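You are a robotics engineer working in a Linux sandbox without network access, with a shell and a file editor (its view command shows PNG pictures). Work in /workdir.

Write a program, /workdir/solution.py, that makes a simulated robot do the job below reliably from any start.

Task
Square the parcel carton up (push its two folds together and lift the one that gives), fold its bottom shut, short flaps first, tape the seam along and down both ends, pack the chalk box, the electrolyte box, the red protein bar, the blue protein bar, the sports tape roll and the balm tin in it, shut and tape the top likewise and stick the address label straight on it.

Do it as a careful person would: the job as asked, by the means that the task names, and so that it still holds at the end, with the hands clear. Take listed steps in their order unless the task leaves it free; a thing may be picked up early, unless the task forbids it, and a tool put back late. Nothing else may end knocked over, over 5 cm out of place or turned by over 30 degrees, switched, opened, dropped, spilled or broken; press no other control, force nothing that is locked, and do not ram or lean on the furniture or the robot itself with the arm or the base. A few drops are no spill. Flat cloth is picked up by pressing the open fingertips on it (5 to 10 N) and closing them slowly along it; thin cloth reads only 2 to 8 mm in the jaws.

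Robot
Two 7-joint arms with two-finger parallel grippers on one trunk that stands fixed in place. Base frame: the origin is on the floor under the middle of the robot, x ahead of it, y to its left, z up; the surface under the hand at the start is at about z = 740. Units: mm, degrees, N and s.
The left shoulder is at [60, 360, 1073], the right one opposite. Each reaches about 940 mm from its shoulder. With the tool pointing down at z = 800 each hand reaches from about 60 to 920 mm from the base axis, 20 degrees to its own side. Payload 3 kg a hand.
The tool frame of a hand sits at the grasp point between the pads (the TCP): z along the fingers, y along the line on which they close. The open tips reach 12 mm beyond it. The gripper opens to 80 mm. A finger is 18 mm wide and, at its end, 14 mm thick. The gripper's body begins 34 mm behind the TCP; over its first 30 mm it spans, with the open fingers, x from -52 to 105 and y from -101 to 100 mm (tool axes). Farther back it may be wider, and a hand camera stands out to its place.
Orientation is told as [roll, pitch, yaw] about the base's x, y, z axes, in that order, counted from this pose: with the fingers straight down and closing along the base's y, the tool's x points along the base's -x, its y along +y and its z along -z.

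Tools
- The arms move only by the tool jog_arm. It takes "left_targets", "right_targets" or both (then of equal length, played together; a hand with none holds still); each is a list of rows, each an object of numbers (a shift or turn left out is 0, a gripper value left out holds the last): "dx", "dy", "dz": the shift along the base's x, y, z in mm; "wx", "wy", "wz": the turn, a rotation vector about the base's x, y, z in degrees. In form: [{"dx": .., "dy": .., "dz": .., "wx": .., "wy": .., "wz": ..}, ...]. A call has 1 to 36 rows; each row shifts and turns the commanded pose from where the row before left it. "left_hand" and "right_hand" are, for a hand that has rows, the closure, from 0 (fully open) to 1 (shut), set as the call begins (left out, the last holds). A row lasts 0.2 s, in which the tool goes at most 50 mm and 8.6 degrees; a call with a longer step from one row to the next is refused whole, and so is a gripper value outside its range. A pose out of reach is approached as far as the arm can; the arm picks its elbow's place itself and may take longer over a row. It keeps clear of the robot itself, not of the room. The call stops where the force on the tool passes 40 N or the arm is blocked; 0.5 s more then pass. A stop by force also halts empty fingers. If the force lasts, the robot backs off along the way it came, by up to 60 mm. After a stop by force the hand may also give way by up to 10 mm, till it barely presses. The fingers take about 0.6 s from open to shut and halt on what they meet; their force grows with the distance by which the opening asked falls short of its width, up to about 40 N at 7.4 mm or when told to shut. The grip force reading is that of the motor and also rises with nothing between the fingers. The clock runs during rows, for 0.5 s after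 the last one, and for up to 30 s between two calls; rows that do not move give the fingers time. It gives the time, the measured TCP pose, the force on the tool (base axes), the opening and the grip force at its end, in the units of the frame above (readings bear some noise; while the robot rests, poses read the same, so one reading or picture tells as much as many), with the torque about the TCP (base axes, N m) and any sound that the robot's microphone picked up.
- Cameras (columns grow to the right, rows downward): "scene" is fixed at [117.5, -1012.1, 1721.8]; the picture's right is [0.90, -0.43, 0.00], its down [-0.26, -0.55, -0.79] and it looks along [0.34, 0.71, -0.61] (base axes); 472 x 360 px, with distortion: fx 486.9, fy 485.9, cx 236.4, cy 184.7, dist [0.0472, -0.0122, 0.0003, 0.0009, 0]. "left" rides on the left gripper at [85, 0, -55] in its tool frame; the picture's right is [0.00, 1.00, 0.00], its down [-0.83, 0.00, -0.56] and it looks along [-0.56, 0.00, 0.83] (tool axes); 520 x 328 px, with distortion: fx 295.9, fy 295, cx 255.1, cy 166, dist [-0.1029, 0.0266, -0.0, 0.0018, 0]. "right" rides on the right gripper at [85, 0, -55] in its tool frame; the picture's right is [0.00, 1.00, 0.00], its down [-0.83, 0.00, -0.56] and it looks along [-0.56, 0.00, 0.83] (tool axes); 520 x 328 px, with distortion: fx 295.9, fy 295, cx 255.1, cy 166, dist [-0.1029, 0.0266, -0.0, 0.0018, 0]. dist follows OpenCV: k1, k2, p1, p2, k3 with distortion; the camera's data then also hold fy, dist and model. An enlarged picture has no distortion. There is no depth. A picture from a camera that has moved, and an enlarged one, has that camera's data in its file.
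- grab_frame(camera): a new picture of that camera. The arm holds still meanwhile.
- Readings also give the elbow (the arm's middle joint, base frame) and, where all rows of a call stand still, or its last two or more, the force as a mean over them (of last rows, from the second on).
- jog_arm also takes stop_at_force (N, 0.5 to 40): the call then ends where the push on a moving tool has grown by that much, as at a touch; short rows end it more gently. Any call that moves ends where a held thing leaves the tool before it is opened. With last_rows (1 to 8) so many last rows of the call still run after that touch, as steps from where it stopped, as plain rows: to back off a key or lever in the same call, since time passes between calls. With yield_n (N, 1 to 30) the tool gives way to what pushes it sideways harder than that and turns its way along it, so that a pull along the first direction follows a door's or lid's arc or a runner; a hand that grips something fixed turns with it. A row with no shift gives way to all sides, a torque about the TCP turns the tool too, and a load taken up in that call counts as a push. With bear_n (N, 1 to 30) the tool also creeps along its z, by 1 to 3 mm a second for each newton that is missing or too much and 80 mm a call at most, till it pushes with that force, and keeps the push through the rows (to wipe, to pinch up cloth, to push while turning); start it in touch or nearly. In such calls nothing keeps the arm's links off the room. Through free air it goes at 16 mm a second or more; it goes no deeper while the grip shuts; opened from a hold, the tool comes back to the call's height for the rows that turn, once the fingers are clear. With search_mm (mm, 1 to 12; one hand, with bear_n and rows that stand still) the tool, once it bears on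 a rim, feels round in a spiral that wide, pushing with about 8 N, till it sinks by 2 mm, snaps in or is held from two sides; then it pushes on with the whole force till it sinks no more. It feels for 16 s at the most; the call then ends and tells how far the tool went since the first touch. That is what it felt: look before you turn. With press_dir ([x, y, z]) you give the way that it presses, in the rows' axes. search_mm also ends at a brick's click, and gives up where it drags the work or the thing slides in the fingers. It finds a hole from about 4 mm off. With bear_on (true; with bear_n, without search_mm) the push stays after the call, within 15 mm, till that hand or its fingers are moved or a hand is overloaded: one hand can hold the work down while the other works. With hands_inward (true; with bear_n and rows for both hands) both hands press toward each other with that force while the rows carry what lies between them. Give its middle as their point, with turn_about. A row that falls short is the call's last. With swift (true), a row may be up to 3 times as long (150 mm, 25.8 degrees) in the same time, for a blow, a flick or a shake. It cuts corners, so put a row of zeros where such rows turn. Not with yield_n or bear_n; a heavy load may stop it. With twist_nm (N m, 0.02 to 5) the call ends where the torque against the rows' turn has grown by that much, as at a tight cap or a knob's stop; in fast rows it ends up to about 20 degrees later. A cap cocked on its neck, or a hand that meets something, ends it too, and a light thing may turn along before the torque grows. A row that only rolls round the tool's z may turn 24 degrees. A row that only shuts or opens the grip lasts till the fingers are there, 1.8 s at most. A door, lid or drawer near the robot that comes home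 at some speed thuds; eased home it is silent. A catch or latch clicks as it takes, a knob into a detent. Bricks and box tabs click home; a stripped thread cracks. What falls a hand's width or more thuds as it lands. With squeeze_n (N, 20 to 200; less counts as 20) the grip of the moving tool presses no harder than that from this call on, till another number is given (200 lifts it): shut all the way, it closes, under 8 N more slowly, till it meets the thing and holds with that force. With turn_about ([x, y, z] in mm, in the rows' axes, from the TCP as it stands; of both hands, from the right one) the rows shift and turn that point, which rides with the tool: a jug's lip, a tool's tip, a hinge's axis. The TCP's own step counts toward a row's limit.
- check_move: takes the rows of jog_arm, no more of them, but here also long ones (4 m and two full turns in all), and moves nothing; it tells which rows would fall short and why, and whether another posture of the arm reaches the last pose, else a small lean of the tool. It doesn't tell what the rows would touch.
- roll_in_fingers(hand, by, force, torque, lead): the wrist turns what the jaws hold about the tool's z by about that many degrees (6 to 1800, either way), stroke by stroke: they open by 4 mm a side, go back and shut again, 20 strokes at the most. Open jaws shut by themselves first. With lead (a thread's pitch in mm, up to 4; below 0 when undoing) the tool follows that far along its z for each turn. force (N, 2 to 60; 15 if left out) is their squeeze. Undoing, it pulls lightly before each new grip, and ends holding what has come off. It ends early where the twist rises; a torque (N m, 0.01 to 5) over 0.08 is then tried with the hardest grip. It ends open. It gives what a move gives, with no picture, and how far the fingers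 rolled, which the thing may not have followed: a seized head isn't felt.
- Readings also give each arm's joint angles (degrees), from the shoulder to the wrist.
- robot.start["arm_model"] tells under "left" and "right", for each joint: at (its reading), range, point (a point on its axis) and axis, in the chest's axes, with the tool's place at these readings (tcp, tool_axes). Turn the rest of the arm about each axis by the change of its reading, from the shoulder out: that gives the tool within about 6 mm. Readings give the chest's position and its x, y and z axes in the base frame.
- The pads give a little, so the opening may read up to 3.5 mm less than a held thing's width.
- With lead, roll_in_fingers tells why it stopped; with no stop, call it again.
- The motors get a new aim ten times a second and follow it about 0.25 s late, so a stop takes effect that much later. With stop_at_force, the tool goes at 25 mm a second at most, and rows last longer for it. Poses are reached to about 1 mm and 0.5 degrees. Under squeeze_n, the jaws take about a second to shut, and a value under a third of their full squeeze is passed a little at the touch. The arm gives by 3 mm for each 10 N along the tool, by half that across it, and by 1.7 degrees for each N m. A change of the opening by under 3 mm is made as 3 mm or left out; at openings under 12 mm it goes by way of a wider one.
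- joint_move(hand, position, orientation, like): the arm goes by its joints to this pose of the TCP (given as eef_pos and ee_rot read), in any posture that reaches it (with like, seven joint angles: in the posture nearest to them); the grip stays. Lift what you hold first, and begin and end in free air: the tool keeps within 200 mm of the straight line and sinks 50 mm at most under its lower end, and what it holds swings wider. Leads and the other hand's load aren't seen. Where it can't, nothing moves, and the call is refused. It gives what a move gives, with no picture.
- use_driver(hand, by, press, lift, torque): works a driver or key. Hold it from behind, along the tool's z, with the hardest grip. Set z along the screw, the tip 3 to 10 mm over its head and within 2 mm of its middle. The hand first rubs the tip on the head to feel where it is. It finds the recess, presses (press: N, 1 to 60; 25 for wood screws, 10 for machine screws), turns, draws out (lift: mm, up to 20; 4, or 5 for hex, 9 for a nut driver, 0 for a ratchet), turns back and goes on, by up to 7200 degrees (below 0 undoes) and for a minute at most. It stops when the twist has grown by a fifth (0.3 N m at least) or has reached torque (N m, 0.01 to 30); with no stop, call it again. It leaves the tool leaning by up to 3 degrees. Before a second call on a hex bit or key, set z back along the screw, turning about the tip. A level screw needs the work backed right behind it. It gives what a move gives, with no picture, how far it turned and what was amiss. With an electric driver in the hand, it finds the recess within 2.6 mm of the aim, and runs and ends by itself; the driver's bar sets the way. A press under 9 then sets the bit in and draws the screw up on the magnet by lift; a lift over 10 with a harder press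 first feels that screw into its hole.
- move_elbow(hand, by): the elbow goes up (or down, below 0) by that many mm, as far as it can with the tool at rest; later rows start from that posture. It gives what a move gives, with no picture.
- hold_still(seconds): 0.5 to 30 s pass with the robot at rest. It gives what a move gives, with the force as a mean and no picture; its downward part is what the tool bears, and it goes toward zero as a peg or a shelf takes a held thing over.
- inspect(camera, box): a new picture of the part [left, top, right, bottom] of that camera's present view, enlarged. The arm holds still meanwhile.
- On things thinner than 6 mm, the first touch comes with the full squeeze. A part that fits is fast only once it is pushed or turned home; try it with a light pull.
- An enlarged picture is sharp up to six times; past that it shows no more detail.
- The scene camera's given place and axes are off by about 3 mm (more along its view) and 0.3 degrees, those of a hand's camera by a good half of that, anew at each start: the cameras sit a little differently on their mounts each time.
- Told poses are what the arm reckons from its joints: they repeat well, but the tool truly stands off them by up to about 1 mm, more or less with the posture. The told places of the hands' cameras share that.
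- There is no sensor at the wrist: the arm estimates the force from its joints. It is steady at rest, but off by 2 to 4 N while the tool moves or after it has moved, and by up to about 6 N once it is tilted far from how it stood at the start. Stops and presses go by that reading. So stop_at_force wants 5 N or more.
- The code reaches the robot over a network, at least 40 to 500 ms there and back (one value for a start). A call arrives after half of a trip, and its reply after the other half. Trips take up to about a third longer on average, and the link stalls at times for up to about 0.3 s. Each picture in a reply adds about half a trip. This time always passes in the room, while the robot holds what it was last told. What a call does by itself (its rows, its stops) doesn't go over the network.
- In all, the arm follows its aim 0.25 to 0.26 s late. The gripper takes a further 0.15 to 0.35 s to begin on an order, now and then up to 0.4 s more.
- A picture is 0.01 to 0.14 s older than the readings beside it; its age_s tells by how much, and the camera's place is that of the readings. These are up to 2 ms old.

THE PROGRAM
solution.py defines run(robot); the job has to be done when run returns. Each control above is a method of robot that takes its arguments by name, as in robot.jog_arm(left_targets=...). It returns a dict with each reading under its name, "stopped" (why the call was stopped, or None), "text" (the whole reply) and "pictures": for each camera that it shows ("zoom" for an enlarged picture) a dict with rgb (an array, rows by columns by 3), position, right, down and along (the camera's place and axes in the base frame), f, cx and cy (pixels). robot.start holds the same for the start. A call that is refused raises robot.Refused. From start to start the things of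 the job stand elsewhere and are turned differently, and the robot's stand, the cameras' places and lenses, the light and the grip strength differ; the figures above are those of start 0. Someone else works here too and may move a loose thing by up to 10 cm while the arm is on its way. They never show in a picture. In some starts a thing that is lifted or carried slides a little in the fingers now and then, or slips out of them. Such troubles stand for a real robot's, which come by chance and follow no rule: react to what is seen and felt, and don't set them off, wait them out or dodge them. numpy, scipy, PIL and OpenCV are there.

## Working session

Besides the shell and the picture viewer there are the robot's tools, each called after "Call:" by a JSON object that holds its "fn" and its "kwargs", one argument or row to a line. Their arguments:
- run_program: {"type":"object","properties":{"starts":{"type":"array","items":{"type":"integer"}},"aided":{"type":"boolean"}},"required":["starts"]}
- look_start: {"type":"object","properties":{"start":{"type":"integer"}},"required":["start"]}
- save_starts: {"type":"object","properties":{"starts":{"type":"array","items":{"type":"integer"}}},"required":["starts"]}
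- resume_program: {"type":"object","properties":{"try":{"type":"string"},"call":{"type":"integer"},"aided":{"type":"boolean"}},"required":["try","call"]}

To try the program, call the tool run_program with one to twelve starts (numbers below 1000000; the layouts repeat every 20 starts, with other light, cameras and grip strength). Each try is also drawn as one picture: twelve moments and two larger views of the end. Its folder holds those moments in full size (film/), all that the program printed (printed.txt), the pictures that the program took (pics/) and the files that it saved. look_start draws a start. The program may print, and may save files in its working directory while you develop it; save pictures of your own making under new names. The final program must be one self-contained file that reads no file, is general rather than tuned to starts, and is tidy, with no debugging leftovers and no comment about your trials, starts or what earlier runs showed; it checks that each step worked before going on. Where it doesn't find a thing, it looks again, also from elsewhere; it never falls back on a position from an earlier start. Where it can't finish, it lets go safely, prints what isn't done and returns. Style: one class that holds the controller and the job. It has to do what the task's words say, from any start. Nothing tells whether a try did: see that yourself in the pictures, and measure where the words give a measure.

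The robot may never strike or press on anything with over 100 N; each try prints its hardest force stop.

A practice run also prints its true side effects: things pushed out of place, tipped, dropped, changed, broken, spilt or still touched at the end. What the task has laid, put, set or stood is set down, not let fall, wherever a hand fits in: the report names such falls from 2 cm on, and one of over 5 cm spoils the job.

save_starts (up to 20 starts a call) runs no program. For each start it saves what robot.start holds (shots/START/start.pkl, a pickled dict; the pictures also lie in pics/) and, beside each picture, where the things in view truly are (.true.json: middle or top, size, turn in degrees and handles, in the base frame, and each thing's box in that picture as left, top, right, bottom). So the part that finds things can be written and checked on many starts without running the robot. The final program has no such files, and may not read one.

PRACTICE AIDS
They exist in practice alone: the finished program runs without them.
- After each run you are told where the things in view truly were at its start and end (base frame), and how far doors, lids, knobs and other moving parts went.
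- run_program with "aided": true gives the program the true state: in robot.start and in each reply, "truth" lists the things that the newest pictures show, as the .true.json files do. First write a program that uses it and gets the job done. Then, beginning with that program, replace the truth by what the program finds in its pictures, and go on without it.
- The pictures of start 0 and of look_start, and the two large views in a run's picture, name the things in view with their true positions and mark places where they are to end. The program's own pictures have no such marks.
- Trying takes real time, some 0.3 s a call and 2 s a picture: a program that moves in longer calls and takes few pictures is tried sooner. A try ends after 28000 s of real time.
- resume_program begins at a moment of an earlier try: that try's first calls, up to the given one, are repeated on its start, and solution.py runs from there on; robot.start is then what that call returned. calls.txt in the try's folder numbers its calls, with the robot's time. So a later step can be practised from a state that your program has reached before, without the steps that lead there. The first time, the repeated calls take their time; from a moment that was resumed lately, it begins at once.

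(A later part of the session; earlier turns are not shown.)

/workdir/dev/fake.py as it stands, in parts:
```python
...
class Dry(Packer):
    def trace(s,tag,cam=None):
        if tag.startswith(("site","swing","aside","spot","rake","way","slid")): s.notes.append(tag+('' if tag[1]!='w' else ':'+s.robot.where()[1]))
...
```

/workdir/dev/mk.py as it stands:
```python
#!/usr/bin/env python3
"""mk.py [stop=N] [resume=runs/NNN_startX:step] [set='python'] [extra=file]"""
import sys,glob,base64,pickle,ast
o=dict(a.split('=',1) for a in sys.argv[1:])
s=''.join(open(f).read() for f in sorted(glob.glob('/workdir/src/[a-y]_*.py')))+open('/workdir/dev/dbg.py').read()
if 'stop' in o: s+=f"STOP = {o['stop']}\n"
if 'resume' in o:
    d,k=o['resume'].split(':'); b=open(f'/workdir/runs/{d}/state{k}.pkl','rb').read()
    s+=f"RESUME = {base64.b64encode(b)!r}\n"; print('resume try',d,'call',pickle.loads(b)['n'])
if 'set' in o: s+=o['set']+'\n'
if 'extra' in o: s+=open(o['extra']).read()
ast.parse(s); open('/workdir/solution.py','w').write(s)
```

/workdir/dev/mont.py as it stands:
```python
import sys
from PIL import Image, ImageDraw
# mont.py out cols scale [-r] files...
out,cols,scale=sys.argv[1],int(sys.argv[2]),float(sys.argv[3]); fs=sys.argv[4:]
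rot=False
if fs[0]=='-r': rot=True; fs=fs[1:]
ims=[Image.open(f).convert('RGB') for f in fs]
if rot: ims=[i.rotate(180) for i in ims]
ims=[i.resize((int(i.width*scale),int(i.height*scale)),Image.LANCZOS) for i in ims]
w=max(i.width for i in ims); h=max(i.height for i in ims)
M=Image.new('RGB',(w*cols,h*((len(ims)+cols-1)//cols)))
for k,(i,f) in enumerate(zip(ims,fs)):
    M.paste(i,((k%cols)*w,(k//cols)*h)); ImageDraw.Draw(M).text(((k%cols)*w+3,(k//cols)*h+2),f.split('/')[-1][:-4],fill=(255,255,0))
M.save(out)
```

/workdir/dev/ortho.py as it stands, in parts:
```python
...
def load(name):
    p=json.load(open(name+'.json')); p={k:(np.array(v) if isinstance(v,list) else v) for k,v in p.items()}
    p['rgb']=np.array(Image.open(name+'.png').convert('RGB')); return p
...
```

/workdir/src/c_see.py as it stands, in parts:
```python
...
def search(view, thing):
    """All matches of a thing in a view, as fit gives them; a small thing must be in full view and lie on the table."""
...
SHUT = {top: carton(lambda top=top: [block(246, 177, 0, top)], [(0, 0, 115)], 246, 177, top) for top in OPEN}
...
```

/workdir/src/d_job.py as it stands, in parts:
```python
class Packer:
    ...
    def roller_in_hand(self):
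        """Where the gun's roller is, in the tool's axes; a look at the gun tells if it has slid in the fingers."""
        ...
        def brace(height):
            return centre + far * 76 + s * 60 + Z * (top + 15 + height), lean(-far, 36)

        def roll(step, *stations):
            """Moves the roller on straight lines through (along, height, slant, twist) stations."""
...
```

```bash
cd /workdir && cat dev/dbg.py | head -90; ls runs/096_start177 | tr '\n' ' '
```

```text
# ---- DEBUG ----
import json, time, pickle, base64, traceback
from PIL import Image
ARM_MODEL = {'left': {'at': [1.29, -12.35, 0.11, 143.59, -0.06, 48.71, 1.34], 'range': [[-164.0, 164.0], [-99.0, 99.0], [-164.0, 164.0], [6.0, 174.0], [-164.0, 164.0], [-33.0, 179.0], [-209.0, 119.0]], 'point': [[60.0, 360.0, 0.0], [60.0, 360.0, 0.0], [-7.6, 361.5, 308.7], [73.0, 359.5, 326.3], [416.0, 351.3, 135.3], [416.0, 351.3, 135.3], [504.1, 349.2, 28.3]], 'axis': [[0.0, 0.0, -1.0], [0.0225, 0.9997, 0.0], [0.2139, -0.0048, -0.9768], [0.0244, 0.9997, 0.0004], [-0.7518, 0.0181, 0.6592], [0.0251, 0.9997, 0.0012], [-0.0009, -0.0012, 1.0]], 'slides': [False, False, False, False, False, False, False], 'tcp': [504.2, 349.3, -71.7], 'tool_axes': [[-1.0, 0.0018, -0.0009], [0.0018, 1.0, 0.0012], [0.0009, 0.0012, -1.0]]}, 'right': {'at': [30.84, -3.15, 4.28, 127.99, 0.32, 55.28, 34.98], 'range': [[-164.0, 164.0], [-99.0, 99.0], [-164.0, 164.0], [6.0, 174.0], [-164.0, 164.0], [-33.0, 179.0], [-209.0, 119.0]], 'point': [[60.0, -360.0, 0.0], [60.0, -360.0, 0.0], [45.1, -368.9, 315.5], [112.5, -321.5, 320.0], [409.2, -113.6, 168.3], [409.2, -113.6, 168.3], [481.1, -63.4, 61.1]], 'axis': [[0.0, 0.0, 1.0], [-0.5126, 0.8586, 0.0], [-0.0471, -0.0281, 0.9985], [-0.5752, 0.818, -0.0041], [0.6726, 0.4701, -0.5715], [-0.5726,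 0.8198, 0.0005], [-0.0023, -0.001, -1.0]], 'slides': [False, False, False, False, False, False, False], 'tcp': [480.9, -63.5, -38.9], 'tool_axes': [[-1.0, 0.0008, 0.0023], [0.0008, 1.0, -0.001], [-0.0023, -0.001, -1.0]]}}
MAXT = 4; PICS = True; JOINTS = (); STOP = None; RESUME = None; TORQUE = ()
PAL = dict(table=(60,90,110),grey=(128,128,128),card=(190,140,90),red=(255,0,0),green=(0,200,0),blue=(0,0,255),purple=(170,0,220),yellow=(255,255,0),orange=(255,130,0),white=(255,255,255),black=(0,0,0),hidden=(255,170,200))
SHAPES = dict(FLAT=FLAT, LYING=LYING_TUBE, STANDING=STANDING_TUBE, SIDE=ON_ITS_SIDE, **{f'{n}{t}': d[t] for n, d in dict(OPEN=OPEN, HALF=HALF_OPEN, SHUT=SHUT).items() for t in d})
def shape_name(t): return [n for n, s in SHAPES.items() if s is t][0]
def log(*a):
    print(*a, file=open('log.txt', 'a'))
class Stop(BaseException): pass
class Proxy:
    def __init__(s, r): s.r = r; s.n = 0; s.start = r.start; s.Refused = r.Refused; s.heard = []; s.T = {}
    def __getattr__(s, name):
        def call(**k):
            s.n += 1
            try: rep = getattr(s.r, name)(**k)
            except s.Refused as w: log('   refused', name, str(w)[:100]); raise
            s.heard += [l.split(':', 1)[-1].strip() for l in rep['text'].split('\n') if 'heard' in l]
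            if name == 'grab_frame': s.T = {t['name']: t for t in rep.get('truth', [])}
            if rep['stopped'] and not k.get('stop_at_force'): log('   STOPPED #%d' % s.n, name, rep['stopped'][:150])
            return rep
        return call
def _keep(pic, name):
    Image.fromarray(pic['rgb']).save(f'{name}.png')
    json.dump({k: (v.tolist() if isinstance(v, np.ndarray) else v) for k, v in pic.items() if k != 'rgb'}, open(f'{name}.json', 'w'))
def _state(self):
    return dict(n=self.robot.n, cameras=self.cameras, poses=self.poses, shape=shape_name(self.things['carton']), site=self.site, loads={h: tuple(l) for h, l in self.loads.items()}, aim=self.aim,
                extra={k: v for k, v in vars(self).items() if k not in ('robot', 'last', 'arms', 'aim', 'loads', 'cameras', 'things', 'poses', 'site', 'raw', 'steps', 'truths', 'pic')}, model=self.robot.start['arm_model'])
def _trace(self, tag, cam='scene'):
    self.k = getattr(self, 'k', 0) + 1
    if tag.startswith('=='):
        self.step = getattr(self, 'step', -1) + 1
        pickle.dump(_state(self), open(f'state{self.step}.pkl', 'wb'))
        log(tag, 'step', self.step, '#%d' % self.robot.n, 't%.0f' % self.last['clock'])
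        if STOP is not None and self.step >= STOP: raise Stop
        return
    T = {}
    if PICS and cam:
        _keep(self.robot.grab_frame(camera=cam)['pictures'][cam], f't{self.k:03d}_' + tag.split()[0]); T = self.robot.T
    c = T.get('parcel carton', {})
    if tag.startswith('inhand') and 'red tape gun' in T:
        g = T['red tape gun']; p, R = self.pose('right'); a, b = [GUN_GRIP + GUN_TOOL @ R.T @ (np.array(x) - p) for x in (g['centre'], g['handles'][0])]; tag += ' true %s %s' % (a.round(), b.round())
    ang = {''.join(w[0] for w in n.split()[2:]) if not n.startswith('parcel carton b') else 'k' + ''.join(w[0] for w in n.split()[3:]): t['now'] for n, t in T.items() if 'now' in t}
    f = lambda h: str(np.round(self.last[h + '_wrist_force']).astype(int).tolist()).replace(' ', '') + (' T' + str(np.round(self.last[h + '_ft_torque'], 2).tolist()).replace(' ', '') if h in TORQUE else '') + ' o%.1f' % self.opening(h) + (' g%.0f' % self.last[h + '_grasp_force'] if tag.startswith('lifted') and h == 'right' else '') + ' m%.0f' % np.degrees(np.minimum(self.joints(h) - self.arms[h].low, self.arms[h].high - self.joints(h))).min()
    log(f'{self.k}', tag, '#%d t%.0f' % (self.robot.n, self.last['clock']), *([[int(x) for x in c['centre']], c.get('yaw'), c.get('tilt')] if c else []), ' '.join(f'{k}={v:.0f}' for k, v in sorted(ang.items()) if abs(v) > 2.5 and abs(v - 90) > 2.5), 'L', f('left'), 'R', f('right'), *dict.fromkeys(self.robot.heard))
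    self.robot.heard = []
def _true(self, name, pose):
    T = self.truths
    if name != 'carton':
        t = [t for n, t in T.items() if n.endswith({'label': 'address label'}.get(name, name))]
        return '' if not t or name == 'leaflet' else 'err %.1f %.1f %.1f' % (*(pose[:2] - t[0]['centre'][:2]), wrap(pose[2] - t[0]['yaw'], 90))
    s = shape_name(self.things[name]); cs = []; ss = []
    if s == 'FLAT' and 'parcel carton' in T:
        t = T['parcel carton']; return 'err %.1f %.1f %.1f' % (*(pose[:2] - t['centre'][:2] - 85 * level(t['yaw'])[:2]), wrap(pose[2] - t['yaw'], 90))
    if s[:4] in ('OPEN', 'HALF', 'SHUT'):
        for n, t in T.items():
            if 'flap' in n and 'pivot' in t:
                ax = unit(vec(*t['axis'][:2], 0)); long = n.split()[2] in ('front', 'back'); nr = np.cross(ax, Z)
                cs.append(min([vec(*t['pivot'][:2], 0) + k * nr * (87 if long else 121.5) for k in (1, -1)], key=lambda p: np.linalg.norm(p[:2] - pose[:2])))
                if long: ss.append(wrap(pose[2] - heading(ax), 180))
        if cs: return 'err %.1f %.1f %.1f' % (*(pose[:2] - np.mean(cs, 0)[:2]), np.mean(ss) if ss else np.nan)
    return ' '.join('%.0f' % t['now'] for n, t in T.items() if 'now' in t and 'flap' not in n)
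def _seen(self, name, matches, views):
    self.k = getattr(self, 'k', 0) + 1
    quality, pose, thing = max(matches, key=lambda m: m[0])
    if name in self.fallen:
        log('      forms', *['%.2f' % max([m[0] for m in matches if m[2] is f] + [0]) for f in FORMS[name]], *[(t['centre'], t['yaw'], t['tilt']) for n, t in self.truths.items() if n.endswith(name)])
    log(f'{self.k}   see', shape_name(thing) if name == 'carton' else name, 'q%.2f' % quality, None if pose is None else pose.round().astype(int).tolist(), '' if pose is None else _true(self, name, pose), '' if quality >= thing.least else 'FAIL')
    if len(views) <= 2:
        ims = []
        for v in views:
            im = np.array([PAL[c] for c in COLOURS], np.uint8)[v.colour]; raw = self.raw.get(id(v.colour), im).copy()
            if pose is not None:
                w, c = silhouette(v, thing.shape(*pose[3:]), pose); m = (c > 127).astype(np.uint8); e = m - cv2.erode(m, np.ones((3, 3))); im[w][e > 0] = raw[w][e > 0] = (0, 255, 255)
            ims.append(np.vstack([raw, im]))
        Image.fromarray(np.hstack(ims)).save(f's{self.k:03d}_{name.split()[0]}.png')
        pickle.dump(dict(name=name, shape=shape_name(self.things['carton']), pose=pose, before=self.poses.get(name), views=[tuple(v) for v in views], truth=self.truths), open(f's{self.k:03d}.pkl', 'wb'))
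        self.truths = {}
_snap = Packer.snap; _look = Packer.look
def _snap2(self, hand):
    pic = _snap(self, hand); self.truths.update(self.robot.T); self.pic = pic
    return pic
def _look2(self, hand):
    v = _look(self, hand); p = self.pic
    self.raw = dict(list(self.raw.items())[-3:]); self.raw[id(v.colour)] = cv2.undistort(p['rgb'], np.array([[p['f'], 0, p['cx']], [0, p['fy'], p['cy']], [0, 0, 1]]), np.array(p['dist'])); del self.pic
    return v
def _planned(self, hand, room, path):
calls.txt film film.png log.txt pics printed.txt s014.pkl s014_tape.png s015.pkl s015_tape.png s020.pkl s020_carton.png s021.pkl s021_carton.png s025.pkl s025_carton.png s027.pkl s027_carton.png s031.pkl s031_carton.png s032.pkl s032_carton.png s035.pkl s035_carton.png s037.pkl s037_carton.png s038.pkl s038_carton.png s041.pkl s041_carton.png s042.pkl s042_carton.png s048.pkl s048_carton.png s049.pkl s049_tape.png s050.pkl s050_tape.png s065.pkl s065_carton.png s069.pkl s069_carton.png s073.pkl s073_carton.png s074.pkl s074_carton.png s078.pkl s078_carton.png s080.pkl s080_chalk.png s081.pkl s081_electrolyte.png s082.pkl s082_balm.png s083.pkl s083_chalk.png s084.pkl s084_chalk.png s086.pkl s086_carton.png s088_inside.png s090.pkl s090_electrolyte.png s091.pkl s091_balm.png s092.pkl s092_sports.png s093.pkl s093_red.png s094.pkl s094_electrolyte.png s095.pkl s095_electrolyte.png s097.pkl s097_carton.png s099_inside.png s101.pkl s101_red.png s102.pkl s102_blue.png s103.pkl s103_balm.png s104.pkl s104_sports.png s105.pkl s105_red.png s106.pkl s106_red.png s108.pkl s108_carton.png s110_inside.png s112.pkl s112_blue.png s113.pkl s113_balm.png s114.pkl s114_blue.png s115.pkl s115_blue.png s117.pkl s117_carton.png s119_inside.png s121.pkl s121_sports.png s122.pkl s122_sports.png s123.pkl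 s123_sports.png s125.pkl s125_carton.png s127_inside.png s129.pkl s129_balm.png s130.pkl s130_balm.png s131.pkl s131_balm.png s133.pkl s133_carton.png s135_inside.png s137.pkl s137_carton.png s138.pkl s138_carton.png s141.pkl s141_carton.png s142.pkl s142_carton.png s148.pkl s148_carton.png s149.pkl s149_tape.png s150.pkl s150_tape.png s164.pkl s164_carton.png s167.pkl s167_label.png s172.pkl s172_carton.png s175.pkl s175_carton.png solution.py state0.pkl state1.pkl state10.pkl state11.pkl state12.pkl state13.pkl state14.pkl state15.pkl state16.pkl state17.pkl state18.pkl state2.pkl state3.pkl state4.pkl state5.pkl state6.pkl state7.pkl state8.pkl state9.pkl t012_site.json t012_site.png t018_aside.json t018_aside.png t022_squeezed.json t022_squeezed.png t023_open.json t023_open.png t024_back.json t024_back.png t028_left.json t028_left.png t029_turned.json t029_turned.png t030_stands.json t030_stands.png t033_pinched.json t033_pinched.png t034_square.json t034_square.png t039_short.json t039_short.png t040_shortoff.json t040_shortoff.png t043_hold.json t043_hold.png t044_f1.json t044_f1.png t045_f2.json t045_f2.png t046_shut.json t046_shut.png t052_inhand.json t052_inhand.png t066_tape.json t066_tape.png t070_clamped.json t070_clamped.png t071_tipped.json t071_tipped.png t072_lies.json t072_lies.png t075_left.json t075_left.png t076_turned.json t076_turned.png t077_stands.json t077_stands.png t087_in.json t087_in.png t098_in.json t098_in.png t109_in.json t109_in.png t118_in.json t118_in.png t126_in.json t126_in.png t134_in.json t134_in.png t139_short.json t139_short.png t140_shortoff.json t140_shortoff.png t143_hold.json t143_hold.png t144_f1.json t144_f1.png t145_f2.json t145_f2.png t146_shut.json t146_shut.png t152_inhand.json t152_inhand.png t165_tape.json t165_tape.png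 t168_scooped.json t168_scooped.png t169_label.json t169_label.png t170_peeled.json t170_peeled.png t173_over.json t173_over.png t174_press.json t174_press.png t176_end.json t176_end.png 
```

```bash
cd /workdir && grep -E "^(5[1-9]|6[0-6]) " runs/096_start177/log.txt | cut -c1-200; echo; grep -E "^(15[1-9]|16[0-5]) " runs/096_start177/log.txt | cut -c1-200; grep -n "def tape" -A72 src/d_job.py | grep -n "DBG\|_trace\|log(" | cut -c1-200; sed -n 90,140p dev/dbg.py | cut -c1-260
```

```text
51 lifted #191 t393  L [0,-1,15] o65.5 m32 R [0,-2,-4] o22.1 g42 m25
52 inhand 0.98 [ 0.7  0.  -2.4] true [-1. -0. 28.] [-94. -18.  28.] #195 t400 [454, -66, 876] -63.0 90  L [0,-1,15] o65.5 m32 R [0,-2,-6] o22.1 m38
53 wall #197 t404  L [-1,2,15] o65.5 m32 R [4,-8,-3] o22.4 m22 rip
54 up #198 t408  L [-2,3,16] o65.5 m32 R [3,-8,-1] o23.1 m26 rip, rip
55 over #199 t411  L [-1,3,15] o65.5 m32 R [1,-3,-5] o22.1 m31
56 felt 9.0 #203 t414  L [-1,3,15] o65.5 m32 R [1,-3,1] o22.1 m30
57 top #204 t417  L [-2,3,15] o65.5 m32 R [2,-4,6] o22.1 m34 rip, rip
58 brace #211 t427  L [-4,2,18] o66.3 m53 R [1,-1,5] o22.1 m34
59 end #212 t431  L [-2,2,17] o66.3 m53 R [2,-3,4] o21.8 m48 rip, rip, rip, rip
60 corner #214 t435  L [1,-1,15] o66.3 m53 R [-2,4,-3] o22.6 m48 rip
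61 down #215 t438  L [5,-4,12] o65.8 m53 R [0,2,-5] o26.0 m45 rip
62 cut #216 t440  L [3,-5,14] o65.8 m53 R [1,1,-5] o23.1 m35 snap
63 away #218 t446  L [2,-5,15] o65.8 m53 R [1,-1,-5] o22.1 m38
64 spot 41 30 #219 t447  L [1,-1,-1] o66.3 m56 R [2,-2,-4] o22.1 m38
65   see SHUT189 q0.97 [549, -31, 126] err 1.3 -0.3 3.3 
66 tape 42 66 67 67 84 80 82 85 83 83 83 82 84 82 84 83 85 87 85 | 44 42 45 42 56 57 59 60 61 63 64 65 66 67 68 69 70 71 72 #241 t486 [480, -82, 876] -54.0 90  L [-1,2,-1] o66.3 m35 R [0,1,0] o52.0 m6

151 lifted #540 t1050  L [-1,-1,17] o65.0 m37 R [1,-1,-5] o22.1 g42 m25
152 inhand 0.98 [ 0.4  0.  -2. ] true [-2. -0. 28.] [-95. -17.  28.] #546 t1060  L [-1,-1,17] o65.3 m37 R [2,-2,-3] o22.1 m31
153 wall #548 t1065  L [-2,0,18] o65.3 m37 R [4,-8,-4] o22.4 m13 rip
154 up #549 t1068  L [-2,3,18] o65.3 m37 R [4,-8,1] o23.4 m16 rip, rip
155 over #550 t1071  L [-3,2,18] o65.3 m37 R [1,-3,-5] o22.1 m21
156 felt 9.0 #554 t1075  L [-2,3,18] o65.3 m37 R [0,-3,3] o22.1 m20
157 top #555 t1077  L [-2,2,17] o65.3 m37 R [3,-4,7] o22.1 m18 rip, rip
158 brace #562 t1087  L [-8,4,17] o66.0 m46 R [2,-2,4] o22.1 m18
159 end #563 t1091  L [-8,4,18] o66.0 m46 R [3,-3,6] o21.8 m33 rip, rip, rip
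160 corner #565 t1095  L [-4,-2,16] o66.0 m46 R [-1,5,-3] o22.6 m32 rip
161 down #566 t1098  L [-2,-4,15] o65.8 m46 R [-2,8,-2] o26.5 m30 rip, rip
162 cut #567 t1100  L [-2,-3,15] o65.8 m46 R [0,1,-6] o24.4 m28 snap
163 away #569 t1106  L [-2,-2,16] o65.8 m46 R [1,-2,-4] o22.1 m29
164   see SHUT105 q0.97 [538, -31, 118] err -1.4 0.2 0.3 
165 tape 59 59 58 59 79 81 80 81 80 81 82 83 82 81 82 80 82 84 85 | 58 60 61 61 55 56 58 59 61 63 64 65 66 67 68 70 71 72 73 #592 t1145 [616, 9, 792] -62.0 90  L [0,1,-1] o65.8 m25 R [-1,0,1] o52.0 m7
def _planned(self, hand, room, path):
    if room < 8: log('      plan', hand, 'room %.0f' % room, path[0][0].round())
_move = Packer.move; _tj = Packer.turn_joints
def _move2(self, *a, **k):
    try: return _move(self, *a, **k)
    finally:
        for h in JOINTS:
            if h in k: log('      q', h[0], np.degrees(self.joints(h)).round().astype(int).tolist(), self.pose(h)[0].round().astype(int).tolist())
def _tj2(self, hand, goal, *a):
    _tj(self, hand, goal, *a)
    if hand in JOINTS: log('      J', np.degrees(goal).round().astype(int).tolist(), '->', np.degrees(self.joints(hand)).round().astype(int).tolist())
def _trouble(self):
    log('TROUBLE', *[f'{f.name}:{f.lineno}' for f in traceback.extract_tb(__import__('sys').exc_info()[2])][1:-1], repr(__import__('sys').exc_info()[1])[:200]); self.trace('trouble')
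    for h in HANDS: log('    ', h, self.pose(h)[0].round().astype(int).tolist(), np.degrees(self.joints(h)).round().astype(int).tolist())
    self.troubles = getattr(self, 'troubles', 0) + 1
    if self.troubles > MAXT: raise Stop
def _inside(self, name, view, spots):
    self.k += 1; c, s, far = self.place('carton'); t = [t for n, t in self.truths.items() if n.endswith(name)]
    log(self.k, '  inside', name, '%.4f' % spots, *[('true', int((t['centre'] - c) @ s), int((t['centre'] - c) @ far), int(t['centre'][2] - TABLE), int(wrap(t['yaw'] - heading(s), 90)), t['tilt']) for t in t])
    Image.fromarray(np.vstack([self.raw[id(view.colour)], np.array([PAL[c] for c in COLOURS], np.uint8)[view.colour]])).save(f's{self.k:03d}_inside.png'); self.truths = {}
Packer.trace = _trace; Packer.seen = _seen; Packer.planned = _planned; Packer.snap = _snap2; Packer.look = _look2; Packer.move = _move2; Packer.turn_joints = _tj2; Packer.trouble = _trouble; Packer.inside = _inside
def begin(robot):
    S = pickle.loads(base64.b64decode(RESUME)) if RESUME else None
    if 'arm_model' not in robot.start: robot.start['arm_model'] = S['model'] if S else ARM_MODEL
    b = Packer(Proxy(robot)); b.raw = {}; b.truths = {}
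    if S:
        b.robot.n = S['n']; b.things['carton'] = SHAPES[S['shape']]; vars(b).update(S['extra']); b.step -= 1
        for k in ('cameras', 'poses', 'site', 'aim'): setattr(b, k, S[k])
        b.loads = {h: Load(*l) for h, l in S['loads'].items()}
        steps = b.steps; first = b.step + 1; b.steps = lambda: steps()[first:]
    return b
def run(robot):
    b = begin(robot); t0 = time.process_time()
    try: b.run()
    except Stop: pass
    except Exception: log(traceback.format_exc()); raise
    log('end t%.0f cpu %.0f' % (b.last['clock'], time.process_time() - t0))
```

```bash
cd /workdir && python3 - <<'E'
import glob,re,numpy as np
s=np.array([-.454,.891])
rows=[]
for f in sorted(glob.glob('runs/09[2-9]_*/log.txt')+glob.glob('runs/100_*/log.txt')):
    cur={}
    for l in open(f):
        m=re.match(r'\d+ (lifted|wall|over|brace|end|corner|down|away|spot|tape)\b.*L \[(.*?)\].*R \[(.*?)\] o([\d.]+)(?: g(\d+))?',l)
        if m:
            k=m[1]
            if k=='lifted' and m[5] and float(m[4])>20 and float(m[4])<25: cur={'g':int(m[5])}
            cur[k]=(np.array(eval(m[2])),np.array(eval(m[3])),float(m[4]))
        m=re.search(r'see SHUT(\d+)',l)
        if m and 'away' in cur and 'g' in cur:
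            d,a=cur['down'],cur['away']
            rows.append((int(m[1]),cur['g'],f.split('/')[1],cur['brace'][0][2],cur['corner'][0][2],d[0][2],round((cur['corner'][1]-a[1])[:2]@s,1),round((d[1]-a[1])[:2]@s,1),cur['corner'][2],d[2])); cur={}
import collections
for top in (189,105):
    print('top',top,'  grip n brace(min,mean) downL(min,mean) pushCorner pushDown(min,mean,max) openings')
    R=[r for r in rows if r[0]==top]
    for lo,hi in ((0,24),(24,28),(28,32),(32,36),(36,40),(40,44),(44,60)):
        Q=np.array([r[3:] for r in R if lo<=r[1]<hi],float)
        if len(Q): print(lo,hi,len(Q),'|',Q[:,0].min(),Q[:,0].mean().round(1),Q[:,0].max(),'|',Q[:,2].min(),Q[:,2].mean().round(1),'|',Q[:,3].min(),Q[:,3].mean().round(1),Q[:,3].max(),'|',Q[:,4].min(),Q[:,4].mean().round(1),Q[:,4].max(),'|',Q[:,5].mean().round(1),Q[:,6].mean().round(1))
print(sorted(set(r[1] for r in rows)))
E
grep -n "def tape" -A82 src/d_job.py | sed -n 48,83p | cut -c1-200
```

```text
top 189   grip n brace(min,mean) downL(min,mean) pushCorner pushDown(min,mean,max) openings
0 24 6 | 16.0 18.3 23.0 | 16.0 17.7 | 0.0 2.5 4.0 | 3.6 5.0 5.4 | 23.6 28.4
24 28 11 | 16.0 20.3 24.0 | 16.0 19.2 | 1.8 3.8 5.4 | 4.5 6.0 7.6 | 23.2 28.0
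28 32 12 | 17.0 20.4 24.0 | 16.0 19.4 | 3.1 5.1 6.7 | 5.3 6.9 9.0 | 23.0 27.6
32 36 8 | 20.0 21.6 26.0 | 18.0 20.0 | 3.6 4.8 6.7 | 5.3 7.5 9.4 | 22.9 27.2
36 40 13 | 17.0 19.8 22.0 | 16.0 18.3 | 2.7 6.5 8.9 | 7.2 8.8 11.2 | 22.7 26.8
40 44 7 | 18.0 21.3 25.0 | 12.0 18.6 | 5.8 7.6 9.4 | 3.1 10.5 13.0 | 22.5 26.3
44 60 4 | 20.0 20.2 21.0 | 17.0 17.8 | 6.3 7.6 8.5 | 8.5 10.7 12.1 | 22.3 26.1
top 105   grip n brace(min,mean) downL(min,mean) pushCorner pushDown(min,mean,max) openings
0 24 4 | 17.0 19.2 21.0 | 16.0 17.8 | 1.8 2.5 3.6 | 3.1 4.1 4.9 | 23.7 28.7
24 28 7 | 16.0 20.3 24.0 | 15.0 19.4 | 1.3 4.0 6.3 | 5.4 6.5 8.1 | 23.3 28.0
28 32 12 | 17.0 19.5 22.0 | 15.0 17.9 | 2.2 4.2 6.3 | 3.6 6.1 8.5 | 23.1 27.6
32 36 8 | 20.0 21.4 27.0 | 18.0 19.9 | 3.6 5.9 8.5 | 6.3 7.6 10.3 | 23.0 27.3
36 40 10 | 20.0 21.4 24.0 | 17.0 19.3 | -1.4 5.6 8.0 | 3.1 8.7 11.2 | 22.7 26.7
40 44 6 | 17.0 19.5 22.0 | 15.0 17.2 | 7.1 8.1 9.4 | 8.5 10.4 11.6 | 22.6 26.4
44 60 4 | 17.0 18.0 19.0 | 16.0 16.0 | 6.7 7.0 7.2 | 7.6 9.9 11.2 | 22.4 26.2
[20, 21, 22, 23, 24, 26, 27, 28, 29, 30, 31, 32, 33, 34, 35, 36, 37, 38, 39, 40, 41, 42, 43, 44, 45]
1022-            raise Trouble("the roller does not meet the top")
1023-        roller, at[1] = roller + GUN_TOOL[0] * (height - 9), 9
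1024-        self.trace("felt %.1f" % height, None)
1025-        roll(10, (-20, 8.5, 5, 0))
1026-        self.trace("top", None)
1027-        if self.opening("right") > 25:
1028-            raise Trouble("the roller has caught on something")
1029-        self.move(left=shifted(self.astride(top, 70), s * 40))
1030-        self.swing("left", [shifted(brace(70), s * 30), brace(0)], BRACE_POSTURE)
1031-        self.move(left=brace(15))
1032-        self.move(left=brace(-8), step=4)
1033-        self.trace("brace", None)
1034-        roll(10, (30, 8.5, -13, 0), (wall - 18, 6, -46, 0))
1035-        self.trace("end", None)
1036-        for wide in wall + vec(0, 4, 8):
1037-            roll(4, (wall - 7, 8, -48, 0), (wide - 1, 10, -48, 0), (wide + 3, 2, -48, 0), (wide, -8, -47.5, -2.5))
1038-            borne = roll(4, (wall, -15, -47.5, -6))
1039-            self.trace("corner", None)
1040-            if borne < free + 10:
1041-                break
1042-        roll(4, (wall, -50, -47.5, -18))
1043-        self.trace("down", None)
1044-        roll(4, (wall + 1, -50, -40, -13), (wall + 7, -50, -26, -9))
1045-        self.trace("cut", None)
1046-        roll(6, (wall + 22, -50, -30, -4))
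1047-        roll(30, (wall + 14, -5, -44, 0), (wall + 8, 26, -44, 0), (wall - 20, 32, -44, 0), (30, 50, -15, 0))
1048-        self.trace("away", None)
1049-        self.nudge("left", Z * 80 + far * 20)
1050-
1051-    # ---- turning over ----
1052-
1053-    def turn_over(self):
1054-        if self.things["carton"] is SHUT[ON_LEGS]:
1055-            self.tip_over()
1056-        if self.things["carton"] is ON_ITS_SIDE:
1057-            self.watch()
```

```bash
cd /workdir && python3 - <<'E'
import json,numpy as np
for n in ('297_left','302_left','306_left','309_left','322_left','326_left','329_left','336_left'):
    d=json.load(open(f'runs/101_start225/pics/{n}.json')); print(n,np.round(d['position']),np.round(d['along'],2),np.round(d['right'],2))
E
python3 dev/mont.py chk/s225.png 3 1.0 runs/101_start225/pics/{302,306,309,322,326,329}_left.png; sed -n 262,300p runs/101_start225/calls.txt | tr '\n' ';'; sed -n 838,848p solution.py; sed -n 958,973p solution.py; sed -n 1716,1731p solution.py;  sed -n 1744,1776p solution.py; sed -n 873,890p solution.py
```

```text
297_left [ 436.  356. 1264.] [ 0.26 -0.7  -0.67] [0.94 0.34 0.  ]
302_left [ 596.  212. 1192.] [ 0.43 -0.   -0.9 ] [-0.  1. -0.]
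306_left [792. 106. 958.] [ 0.09  0.51 -0.86] [-0.99  0.17 -0.  ]
309_left [791. 106. 874.] [ 0.1   0.51 -0.86] [-0.98  0.18 -0.  ]
322_left [ 597.  210. 1193.] [ 0.43  0.   -0.9 ] [-0.  1.  0.]
326_left [792. 110. 959.] [ 0.09  0.51 -0.86] [-0.98  0.18 -0.  ]
329_left [793. 111. 874.] [ 0.09  0.51 -0.86] [-0.98  0.18 -0.  ]
336_left [ 532.  -65. 1129.] [ 0.46  0.24 -0.85] [-0.46  0.89  0.  ]
262 538.6 s joint_move;263 539.7 s jog_arm;264 539.9 s grab_frame;265 542.0 s jog_arm;266 544.7 s joint_move;267 545.6 s jog_arm;268 545.7 s grab_frame;269 546.9 s jog_arm;270 551.0 s jog_arm;271 551.2 s grab_frame;272 553.9 s jog_arm;273 555.2 s jog_arm;274 557.0 s jog_arm;275 558.7 s jog_arm;276 560.6 s jog_arm;277 562.3 s jog_arm;278 563.2 s jog_arm;279 567.6 s joint_move;280 568.4 s jog_arm;281 571.1 s joint_move;282 572.0 s jog_arm;283 572.1 s grab_frame;284 574.2 s jog_arm;285 577.0 s joint_move;286 577.9 s jog_arm;287 578.0 s grab_frame;288 579.2 s jog_arm;289 583.3 s jog_arm;290 583.4 s grab_frame;291 586.1 s jog_arm;292 588.6 s jog_arm;293 590.3 s jog_arm;294 592.4 s jog_arm;295 594.1 s joint_move;296 595.0 s jog_arm;297 595.1 s grab_frame;298 595.5 s grab_frame;299 596.7 s jog_arm;300 597.9 s jog_arm;    def lift(self, hand, name, grip, points, width):
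        """Lifts the thing of this width that a hand has gripped; the points outline it in its own axes."""
        seat = self.poses[name]
        self.loads[hand] = Load(name, seat, grip, (placed(points, seat) - grip[0]) @ grip[1], width)
        if not self.holds(hand):
            raise Trouble(f"the {name} is not in the fingers")
        del self.poses[name]
        self.move(**{hand: shifted(grip, Z * 30)}, step=6)
        self.move(**{hand: [self.raised(hand, grip, h) for h in (60, 150)]}, step=20)

    def holds(self, hand):
    def approach(self, hand, name, grasp):
        """Brings a hand close over a thing and gives its grip; begins anew if the thing moves.

        grasp() picks the grip and the poses that are to follow it.
        """
        for trust in (False, True, True):
            for _ in self.sightings(name, hand):
                seat, (grip, *onward) = self.poses[name], grasp()
                self.swing(hand, [self.raised(hand, grip, h) for h in (130, 45, 0)] + onward)
            self.move(**{hand: shifted(grip, Z * 45)}, stop_at_force=14)
            if (self.sight(name, [self.look(hand)]) or trust) and self.is_at(name, seat):
                return moved(grip, seat, self.poses[name])
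            self.move(**{hand: self.raised(hand, grip, 130)})
        raise Trouble(f"the {name} does not stay in one place")

    def watch(self):
    def free_item(self, name):
        """Gives the hand room at an item: rakes it into the open, or else moves the carton or a neighbour away."""
        for _ in range(5):
            self.look_round(name)
            free = [other for other in self.near(name) if self.access(other, self.poses[other]) >= 0]
            if name in free:
                return
            if self.rake(name, 26) or self.make_way(name):
                continue
            if free:
                self.pick(free[0])
                self.put_back("left", self.free_spot("left"))
            elif not self.rake(name, self.access(name, self.poses[name]) + 20):
                return

    def make_way(self, name):
    def rake(self, name, least):
        """Draws an item over the table with the fingertips, if a stroke has at least this merit; tells if it did."""
        def strokes(shift):
            """The merit and the poses of a stroke, for each way to hold the hand."""
            goal = (centre + shift)[:2]
            access = min(self.access(name, vec(*goal, yaw)) for yaw in (self.poses[name][2], heading(shift) + 90))
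            lane = min(self.room(outline + np.linspace(0.3, 1, 5)[:, None, None] * shift, name).min(),
                       (goal - self.corners[0]).min() - 45, (self.corners[1] - goal).min() - 45)
            for rank, (turn, tilt, camera_behind) in enumerate(RAKES):
                behind = ((outline - centre) @ unit(shift)).min() - 14 - 12 * abs(sin(turn))
                start = centre + unit(shift) * behind + Z * 26, lean(level(heading(shift) + turn), tilt, camera_behind)
                poses = [self.raised("left", start, 130), shifted(start, Z * 45), start, shifted(start, shift)]
                room = min(8, lane, *[self.hand_room("left", pose, 14, name) for pose in poses[2:]])
                yield min(access, 20) + min(2 * room, 10 * room) - rank - 0.03 * np.linalg.norm(shift), poses

        self.set_jaws("left", 14)
        shifts = [level(a) * d for a in range(0, 360, 15) for d in range(40, 181, 20)]
        for centre, _, _ in self.sightings(name, "left"):
            outline = placed(np.vstack([THINGS[name].shape()[0] * (k, 1, 1) for k in (0, 0.5, 1)]), self.poses[name])
            best = sorted((stroke for shift in shifts for stroke in strokes(shift)), key=lambda stroke: stroke[0])[-32:]
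            merit, way = max(best, key=lambda stroke: stroke[0] + 3 * min(10, self.plan("left", stroke[1])[0]))
            if merit < least:
                return False
            self.swing("left", way)
        shift = way[3][0] - way[2][0]
        self.move(left=way[1], stop_at_force=14)
        self.move(left=way[2], step=8, stop_at_force=12)
        self.move(left=way[3], step=8, stop_at_force=12, may_stop=True)
        self.nudge("left", Z * 60 - unit(shift) * 8, step=20)
        self.move(left=self.raised("left", self.aim["left"], 130))
        self.poses[name] = self.poses[name] + shift
        return True

    def bear_on(self, hand, touch, goal):
        """Presses a hand's fingertips on a thing, from the pose where they touch it, to slide that toward a goal."""
        self.swing(hand, [shifted(touch, Z * 60), touch, goal])
        self.move(**{hand: shifted(touch, Z * 20)}, stop_at_force=14)
        self.move(**{hand: shifted(touch, Z * 4)}, step=4, stop_at_force=14)
        for _ in range(12):
            self.nudge(hand, -Z * 1.2)
            if self.last[hand + "_wrist_force"][2] > 12:
                return
        raise Trouble("the fingertips find no hold")

    def drag(self, hand, name, touch, shift):
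        self.bear_on(hand, touch, shifted(touch, shift))
        self.nudge(hand, shift, step=5)
        self.nudge(hand, Z * 50, step=10)
        self.poses[name] = self.poses[name] + shift

    def drag_carton(self, along, height, shift):
```

View /workdir/chk/s225.png

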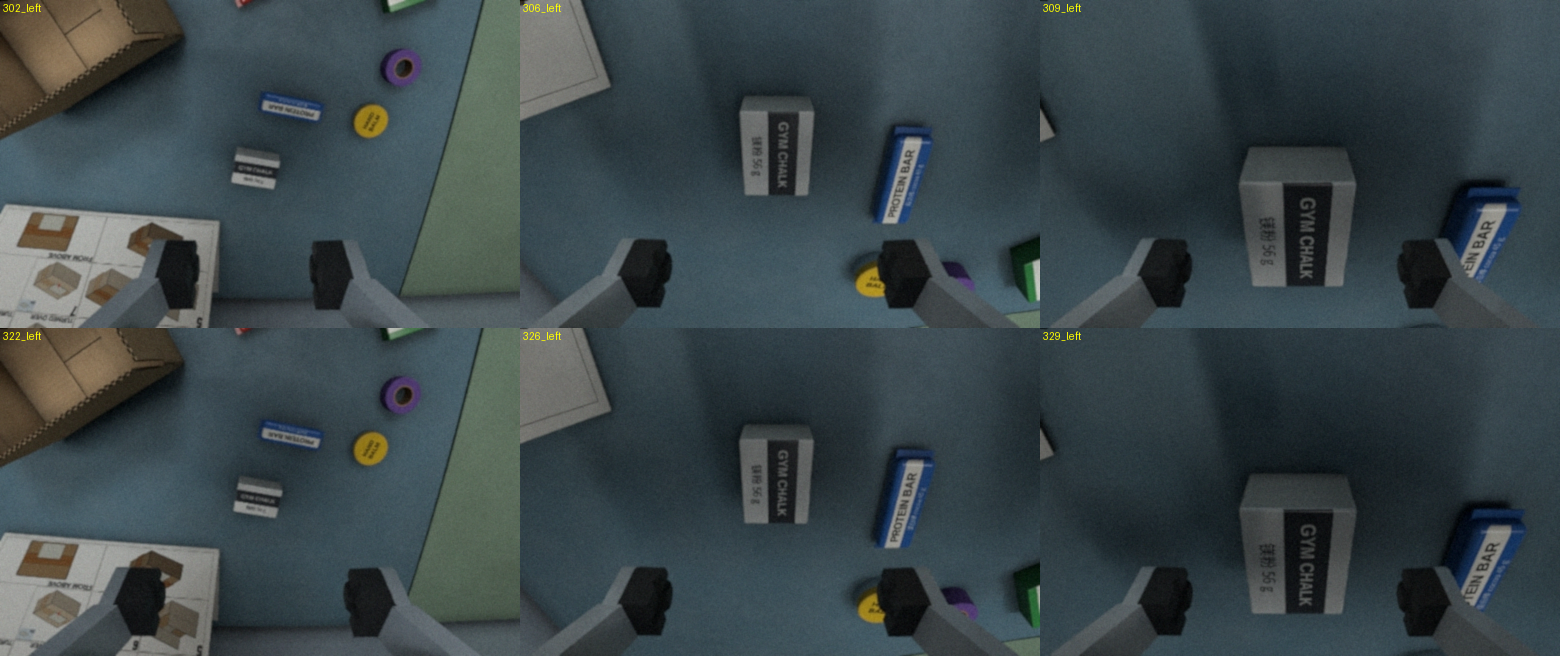

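```bash
cd /workdir && grep -n "def check_tape" -A16 src/d_job.py | cut -c1-170; grep -n "def tape" -A36 src/d_job.py | cut -c1-170; for f in runs/09[3-9]_*/log.txt runs/100_*/log.txt; do g=$(grep -m1 -oE "o22\.[0-9] g[0-9]+" $f | grep -oE "[0-9]+$"); echo "${g:-0}:$(echo $f | sed 's/.*start//; s/\/.*//')"; done | sort -n | uniq | tr '\n' ' '
```

```text
923:    def check_tape(self, top):
924-        """Sees that the carton stays shut, with tape all along its seam and down both ends."""
925-        centre, s, _ = self.place("carton")
926-        for hand, inward in zip(HANDS, (-s, s)):
927-            self.swing(hand, [viewpoint(centre + Z * top, inward, 50, 480)], PARK_POSTURE)
928-        views = [self.look(h) for h in HANDS]
929-        if not self.sight("carton", views):
930-            raise Trouble("the flaps do not stay shut")
931-        stations = np.array([(123, top - down) for down in (40, 30, 20, 10)] + [(a, top) for a in range(112, -1, -8)])
932-        contrast = [taped(view, stations * (side, 1), self.poses["carton"]) for view, side in zip(views, (1, -1))]
933-        self.trace("tape " + " | ".join(" ".join("%.0f" % (100 * x) for x in c) for c in contrast))
934-        if np.min(contrast) < 0.15:
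935-            raise Trouble("the strip is not whole")
936-
937-    def gun_grip(self, pose):
938-        """The room that the hand has at the gun in a pose, and its grip, which may be off the handle's middle."""
939-        grips = [(placed(GUN_GRIP + Y * off, pose), rot(Z, pose[2]) @ GUN_TOOL) for off in (0, 8, -8, 16, -16, 23, -23)]
975:    def tape(self, top):
976-        """Rolls the gun up the right end, along the seam and down the left end, and cuts the tape there.
977-
978-        On the ends, the wrist twists on to press the roller; more and more, since the handle prises the jaws open.
979-        """
980-        centre, s, far = self.place("carton")
981-
982-        def gun(along, height, slant, twist=0):
983-            u, v = s * sin(slant) - Z * cos(slant), -s * cos(slant) - Z * sin(slant)
984-            tool = np.column_stack([u, v, np.cross(u, v)]) @ GUN_TOOL
985-            return centre + s * along + Z * (top + height) - tool @ roller, rot(far, twist) @ tool
986-
987-        def brace(height):
988-            return centre + far * 76 + s * 60 + Z * (top + 15 + height), lean(-far, 36)
989-
990-        def roll(step, *stations):
991-            """Moves the roller on straight lines through (along, height, slant, twist) stations."""
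992-            poses = []
993-            for station in stations:
994-                n = int(np.ceil(max(abs(vec(*station) - at) / (step, step, 3, 1.5)))) or 1
995-                poses += [gun(*p) for p in np.linspace(at, station, n + 1)[1:]]
996-                at[:] = station
997-            self.move(right=poses)
998-            return self.last["right_wrist_force"][2]
999-
1000-        wall = 123.3 + 12
1001-        at = vec(-wall - 40, 60, 12, 0)
1002-        roller = (GUN_ROLLER - GUN_GRIP) @ GUN_TOOL
1003-        self.swing("right", [gun(*at), gun(-wall, -50, 12, 8), gun(-wall, 12, 12), gun(0, 12, 0), gun(wall, 12, -48),
1004-                             gun(wall, -50, -52, -12), gun(wall + 10, -50, -26)], TAPE_POSTURE)
1005-        roller = self.roller_in_hand()
1006-        roll(30, (-wall - 40, -50, 12, 0), (-wall - 8, -50, 12, 0))
1007-        for twist in (6, 8, 10, 12):
1008-            roll(3, (-wall, -50, 12, at[3]), (-wall, -50, 12, twist))
1009-            self.trace("wall", None)
1010-            if "heard: rip" in self.last["text"]:       # the tape has taken
1011-                break
0:10 0:178 0:190 0:192 0:195 0:196 0:200 0:202 0:205 0:208 0:210 0:212 20:181 21:25 21:42 22:169 22:175 23:175 23:2 23:30 24:195 24:222 26:182 26:188 26:208 26:219 27:183 27:191 27:198 28:187 28:215 29:194 29:203 29:217 30:172 31:174 31:18 31:197 31:207 32:166 32:173 32:189 32:192 33:179 34:186 35:209 36:111 36:184 36:205 36:216 37:135 37:5 38:167 38:185 38:190 38:201 38:211 41:176 42:177 42:193 43:213 43:214 44:180 45:149 45:199 
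```

```bash
cd /workdir && python3 - <<'E'
p='src/d_job.py'; s=open(p).read()
def sub(a,b):
    global s
    assert s.count(a)==1,a
    s=s.replace(a,b)
sub("for down in (40, 30, 20, 10)]","for down in range(50, 0, -10)]")
sub("with tape all along its seam and down both ends.","with tape all along its seam and 50 mm down both ends.")
sub("""since the handle prises the jaws open.
""","""since the handle prises the jaws open.
        A strong grip gives less and so gets less twist, or the roller would push the carton away.
""")
sub("""        roller = self.roller_in_hand()
        roll(30, (-wall - 40""","""        roller = self.roller_in_hand()
        give = np.interp(self.last["right_grasp_force"], (26, 42), (1, 0.5))
        roll(30, (-wall - 40""")
sub("brace(-8), step=4","brace(-10), step=4")
sub("(wall, -50, -47.5, -18))","(wall, -50, -47.5, -18 * give))")
sub("(wall + 1, -50, -40, -13), (wall + 7, -50, -26, -9))","(wall + 1, -50, -40, -13 * give), (wall + 7, -50, -26, -9 * give))")
sub("(wall + 22, -50, -30, -4))","(wall + 22, -50, -30, -4 * give))")
sub('self.trace("down", None)','self.trace("down give %.2f" % give, None)')
open(p,'w').write(s)
E
python3 dev/mk.py stop=6 && grep -n "^==" runs/096_start177/log.txt | head -9
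```

```text
1:== find the things step 0 #0 t0
13:== make room step 1 #10 t11
19:== open the carton step 2 #30 t54
26:== square it step 3 #64 t134
36:== fold the bottom shut step 4 #111 t233
47:== tape the bottom step 5 #175 t366
67:== keep the room free step 6 #241 t486
68:== turn the carton over step 7 #241 t486
79:== pack the chalk box step 8 #289 t565
```

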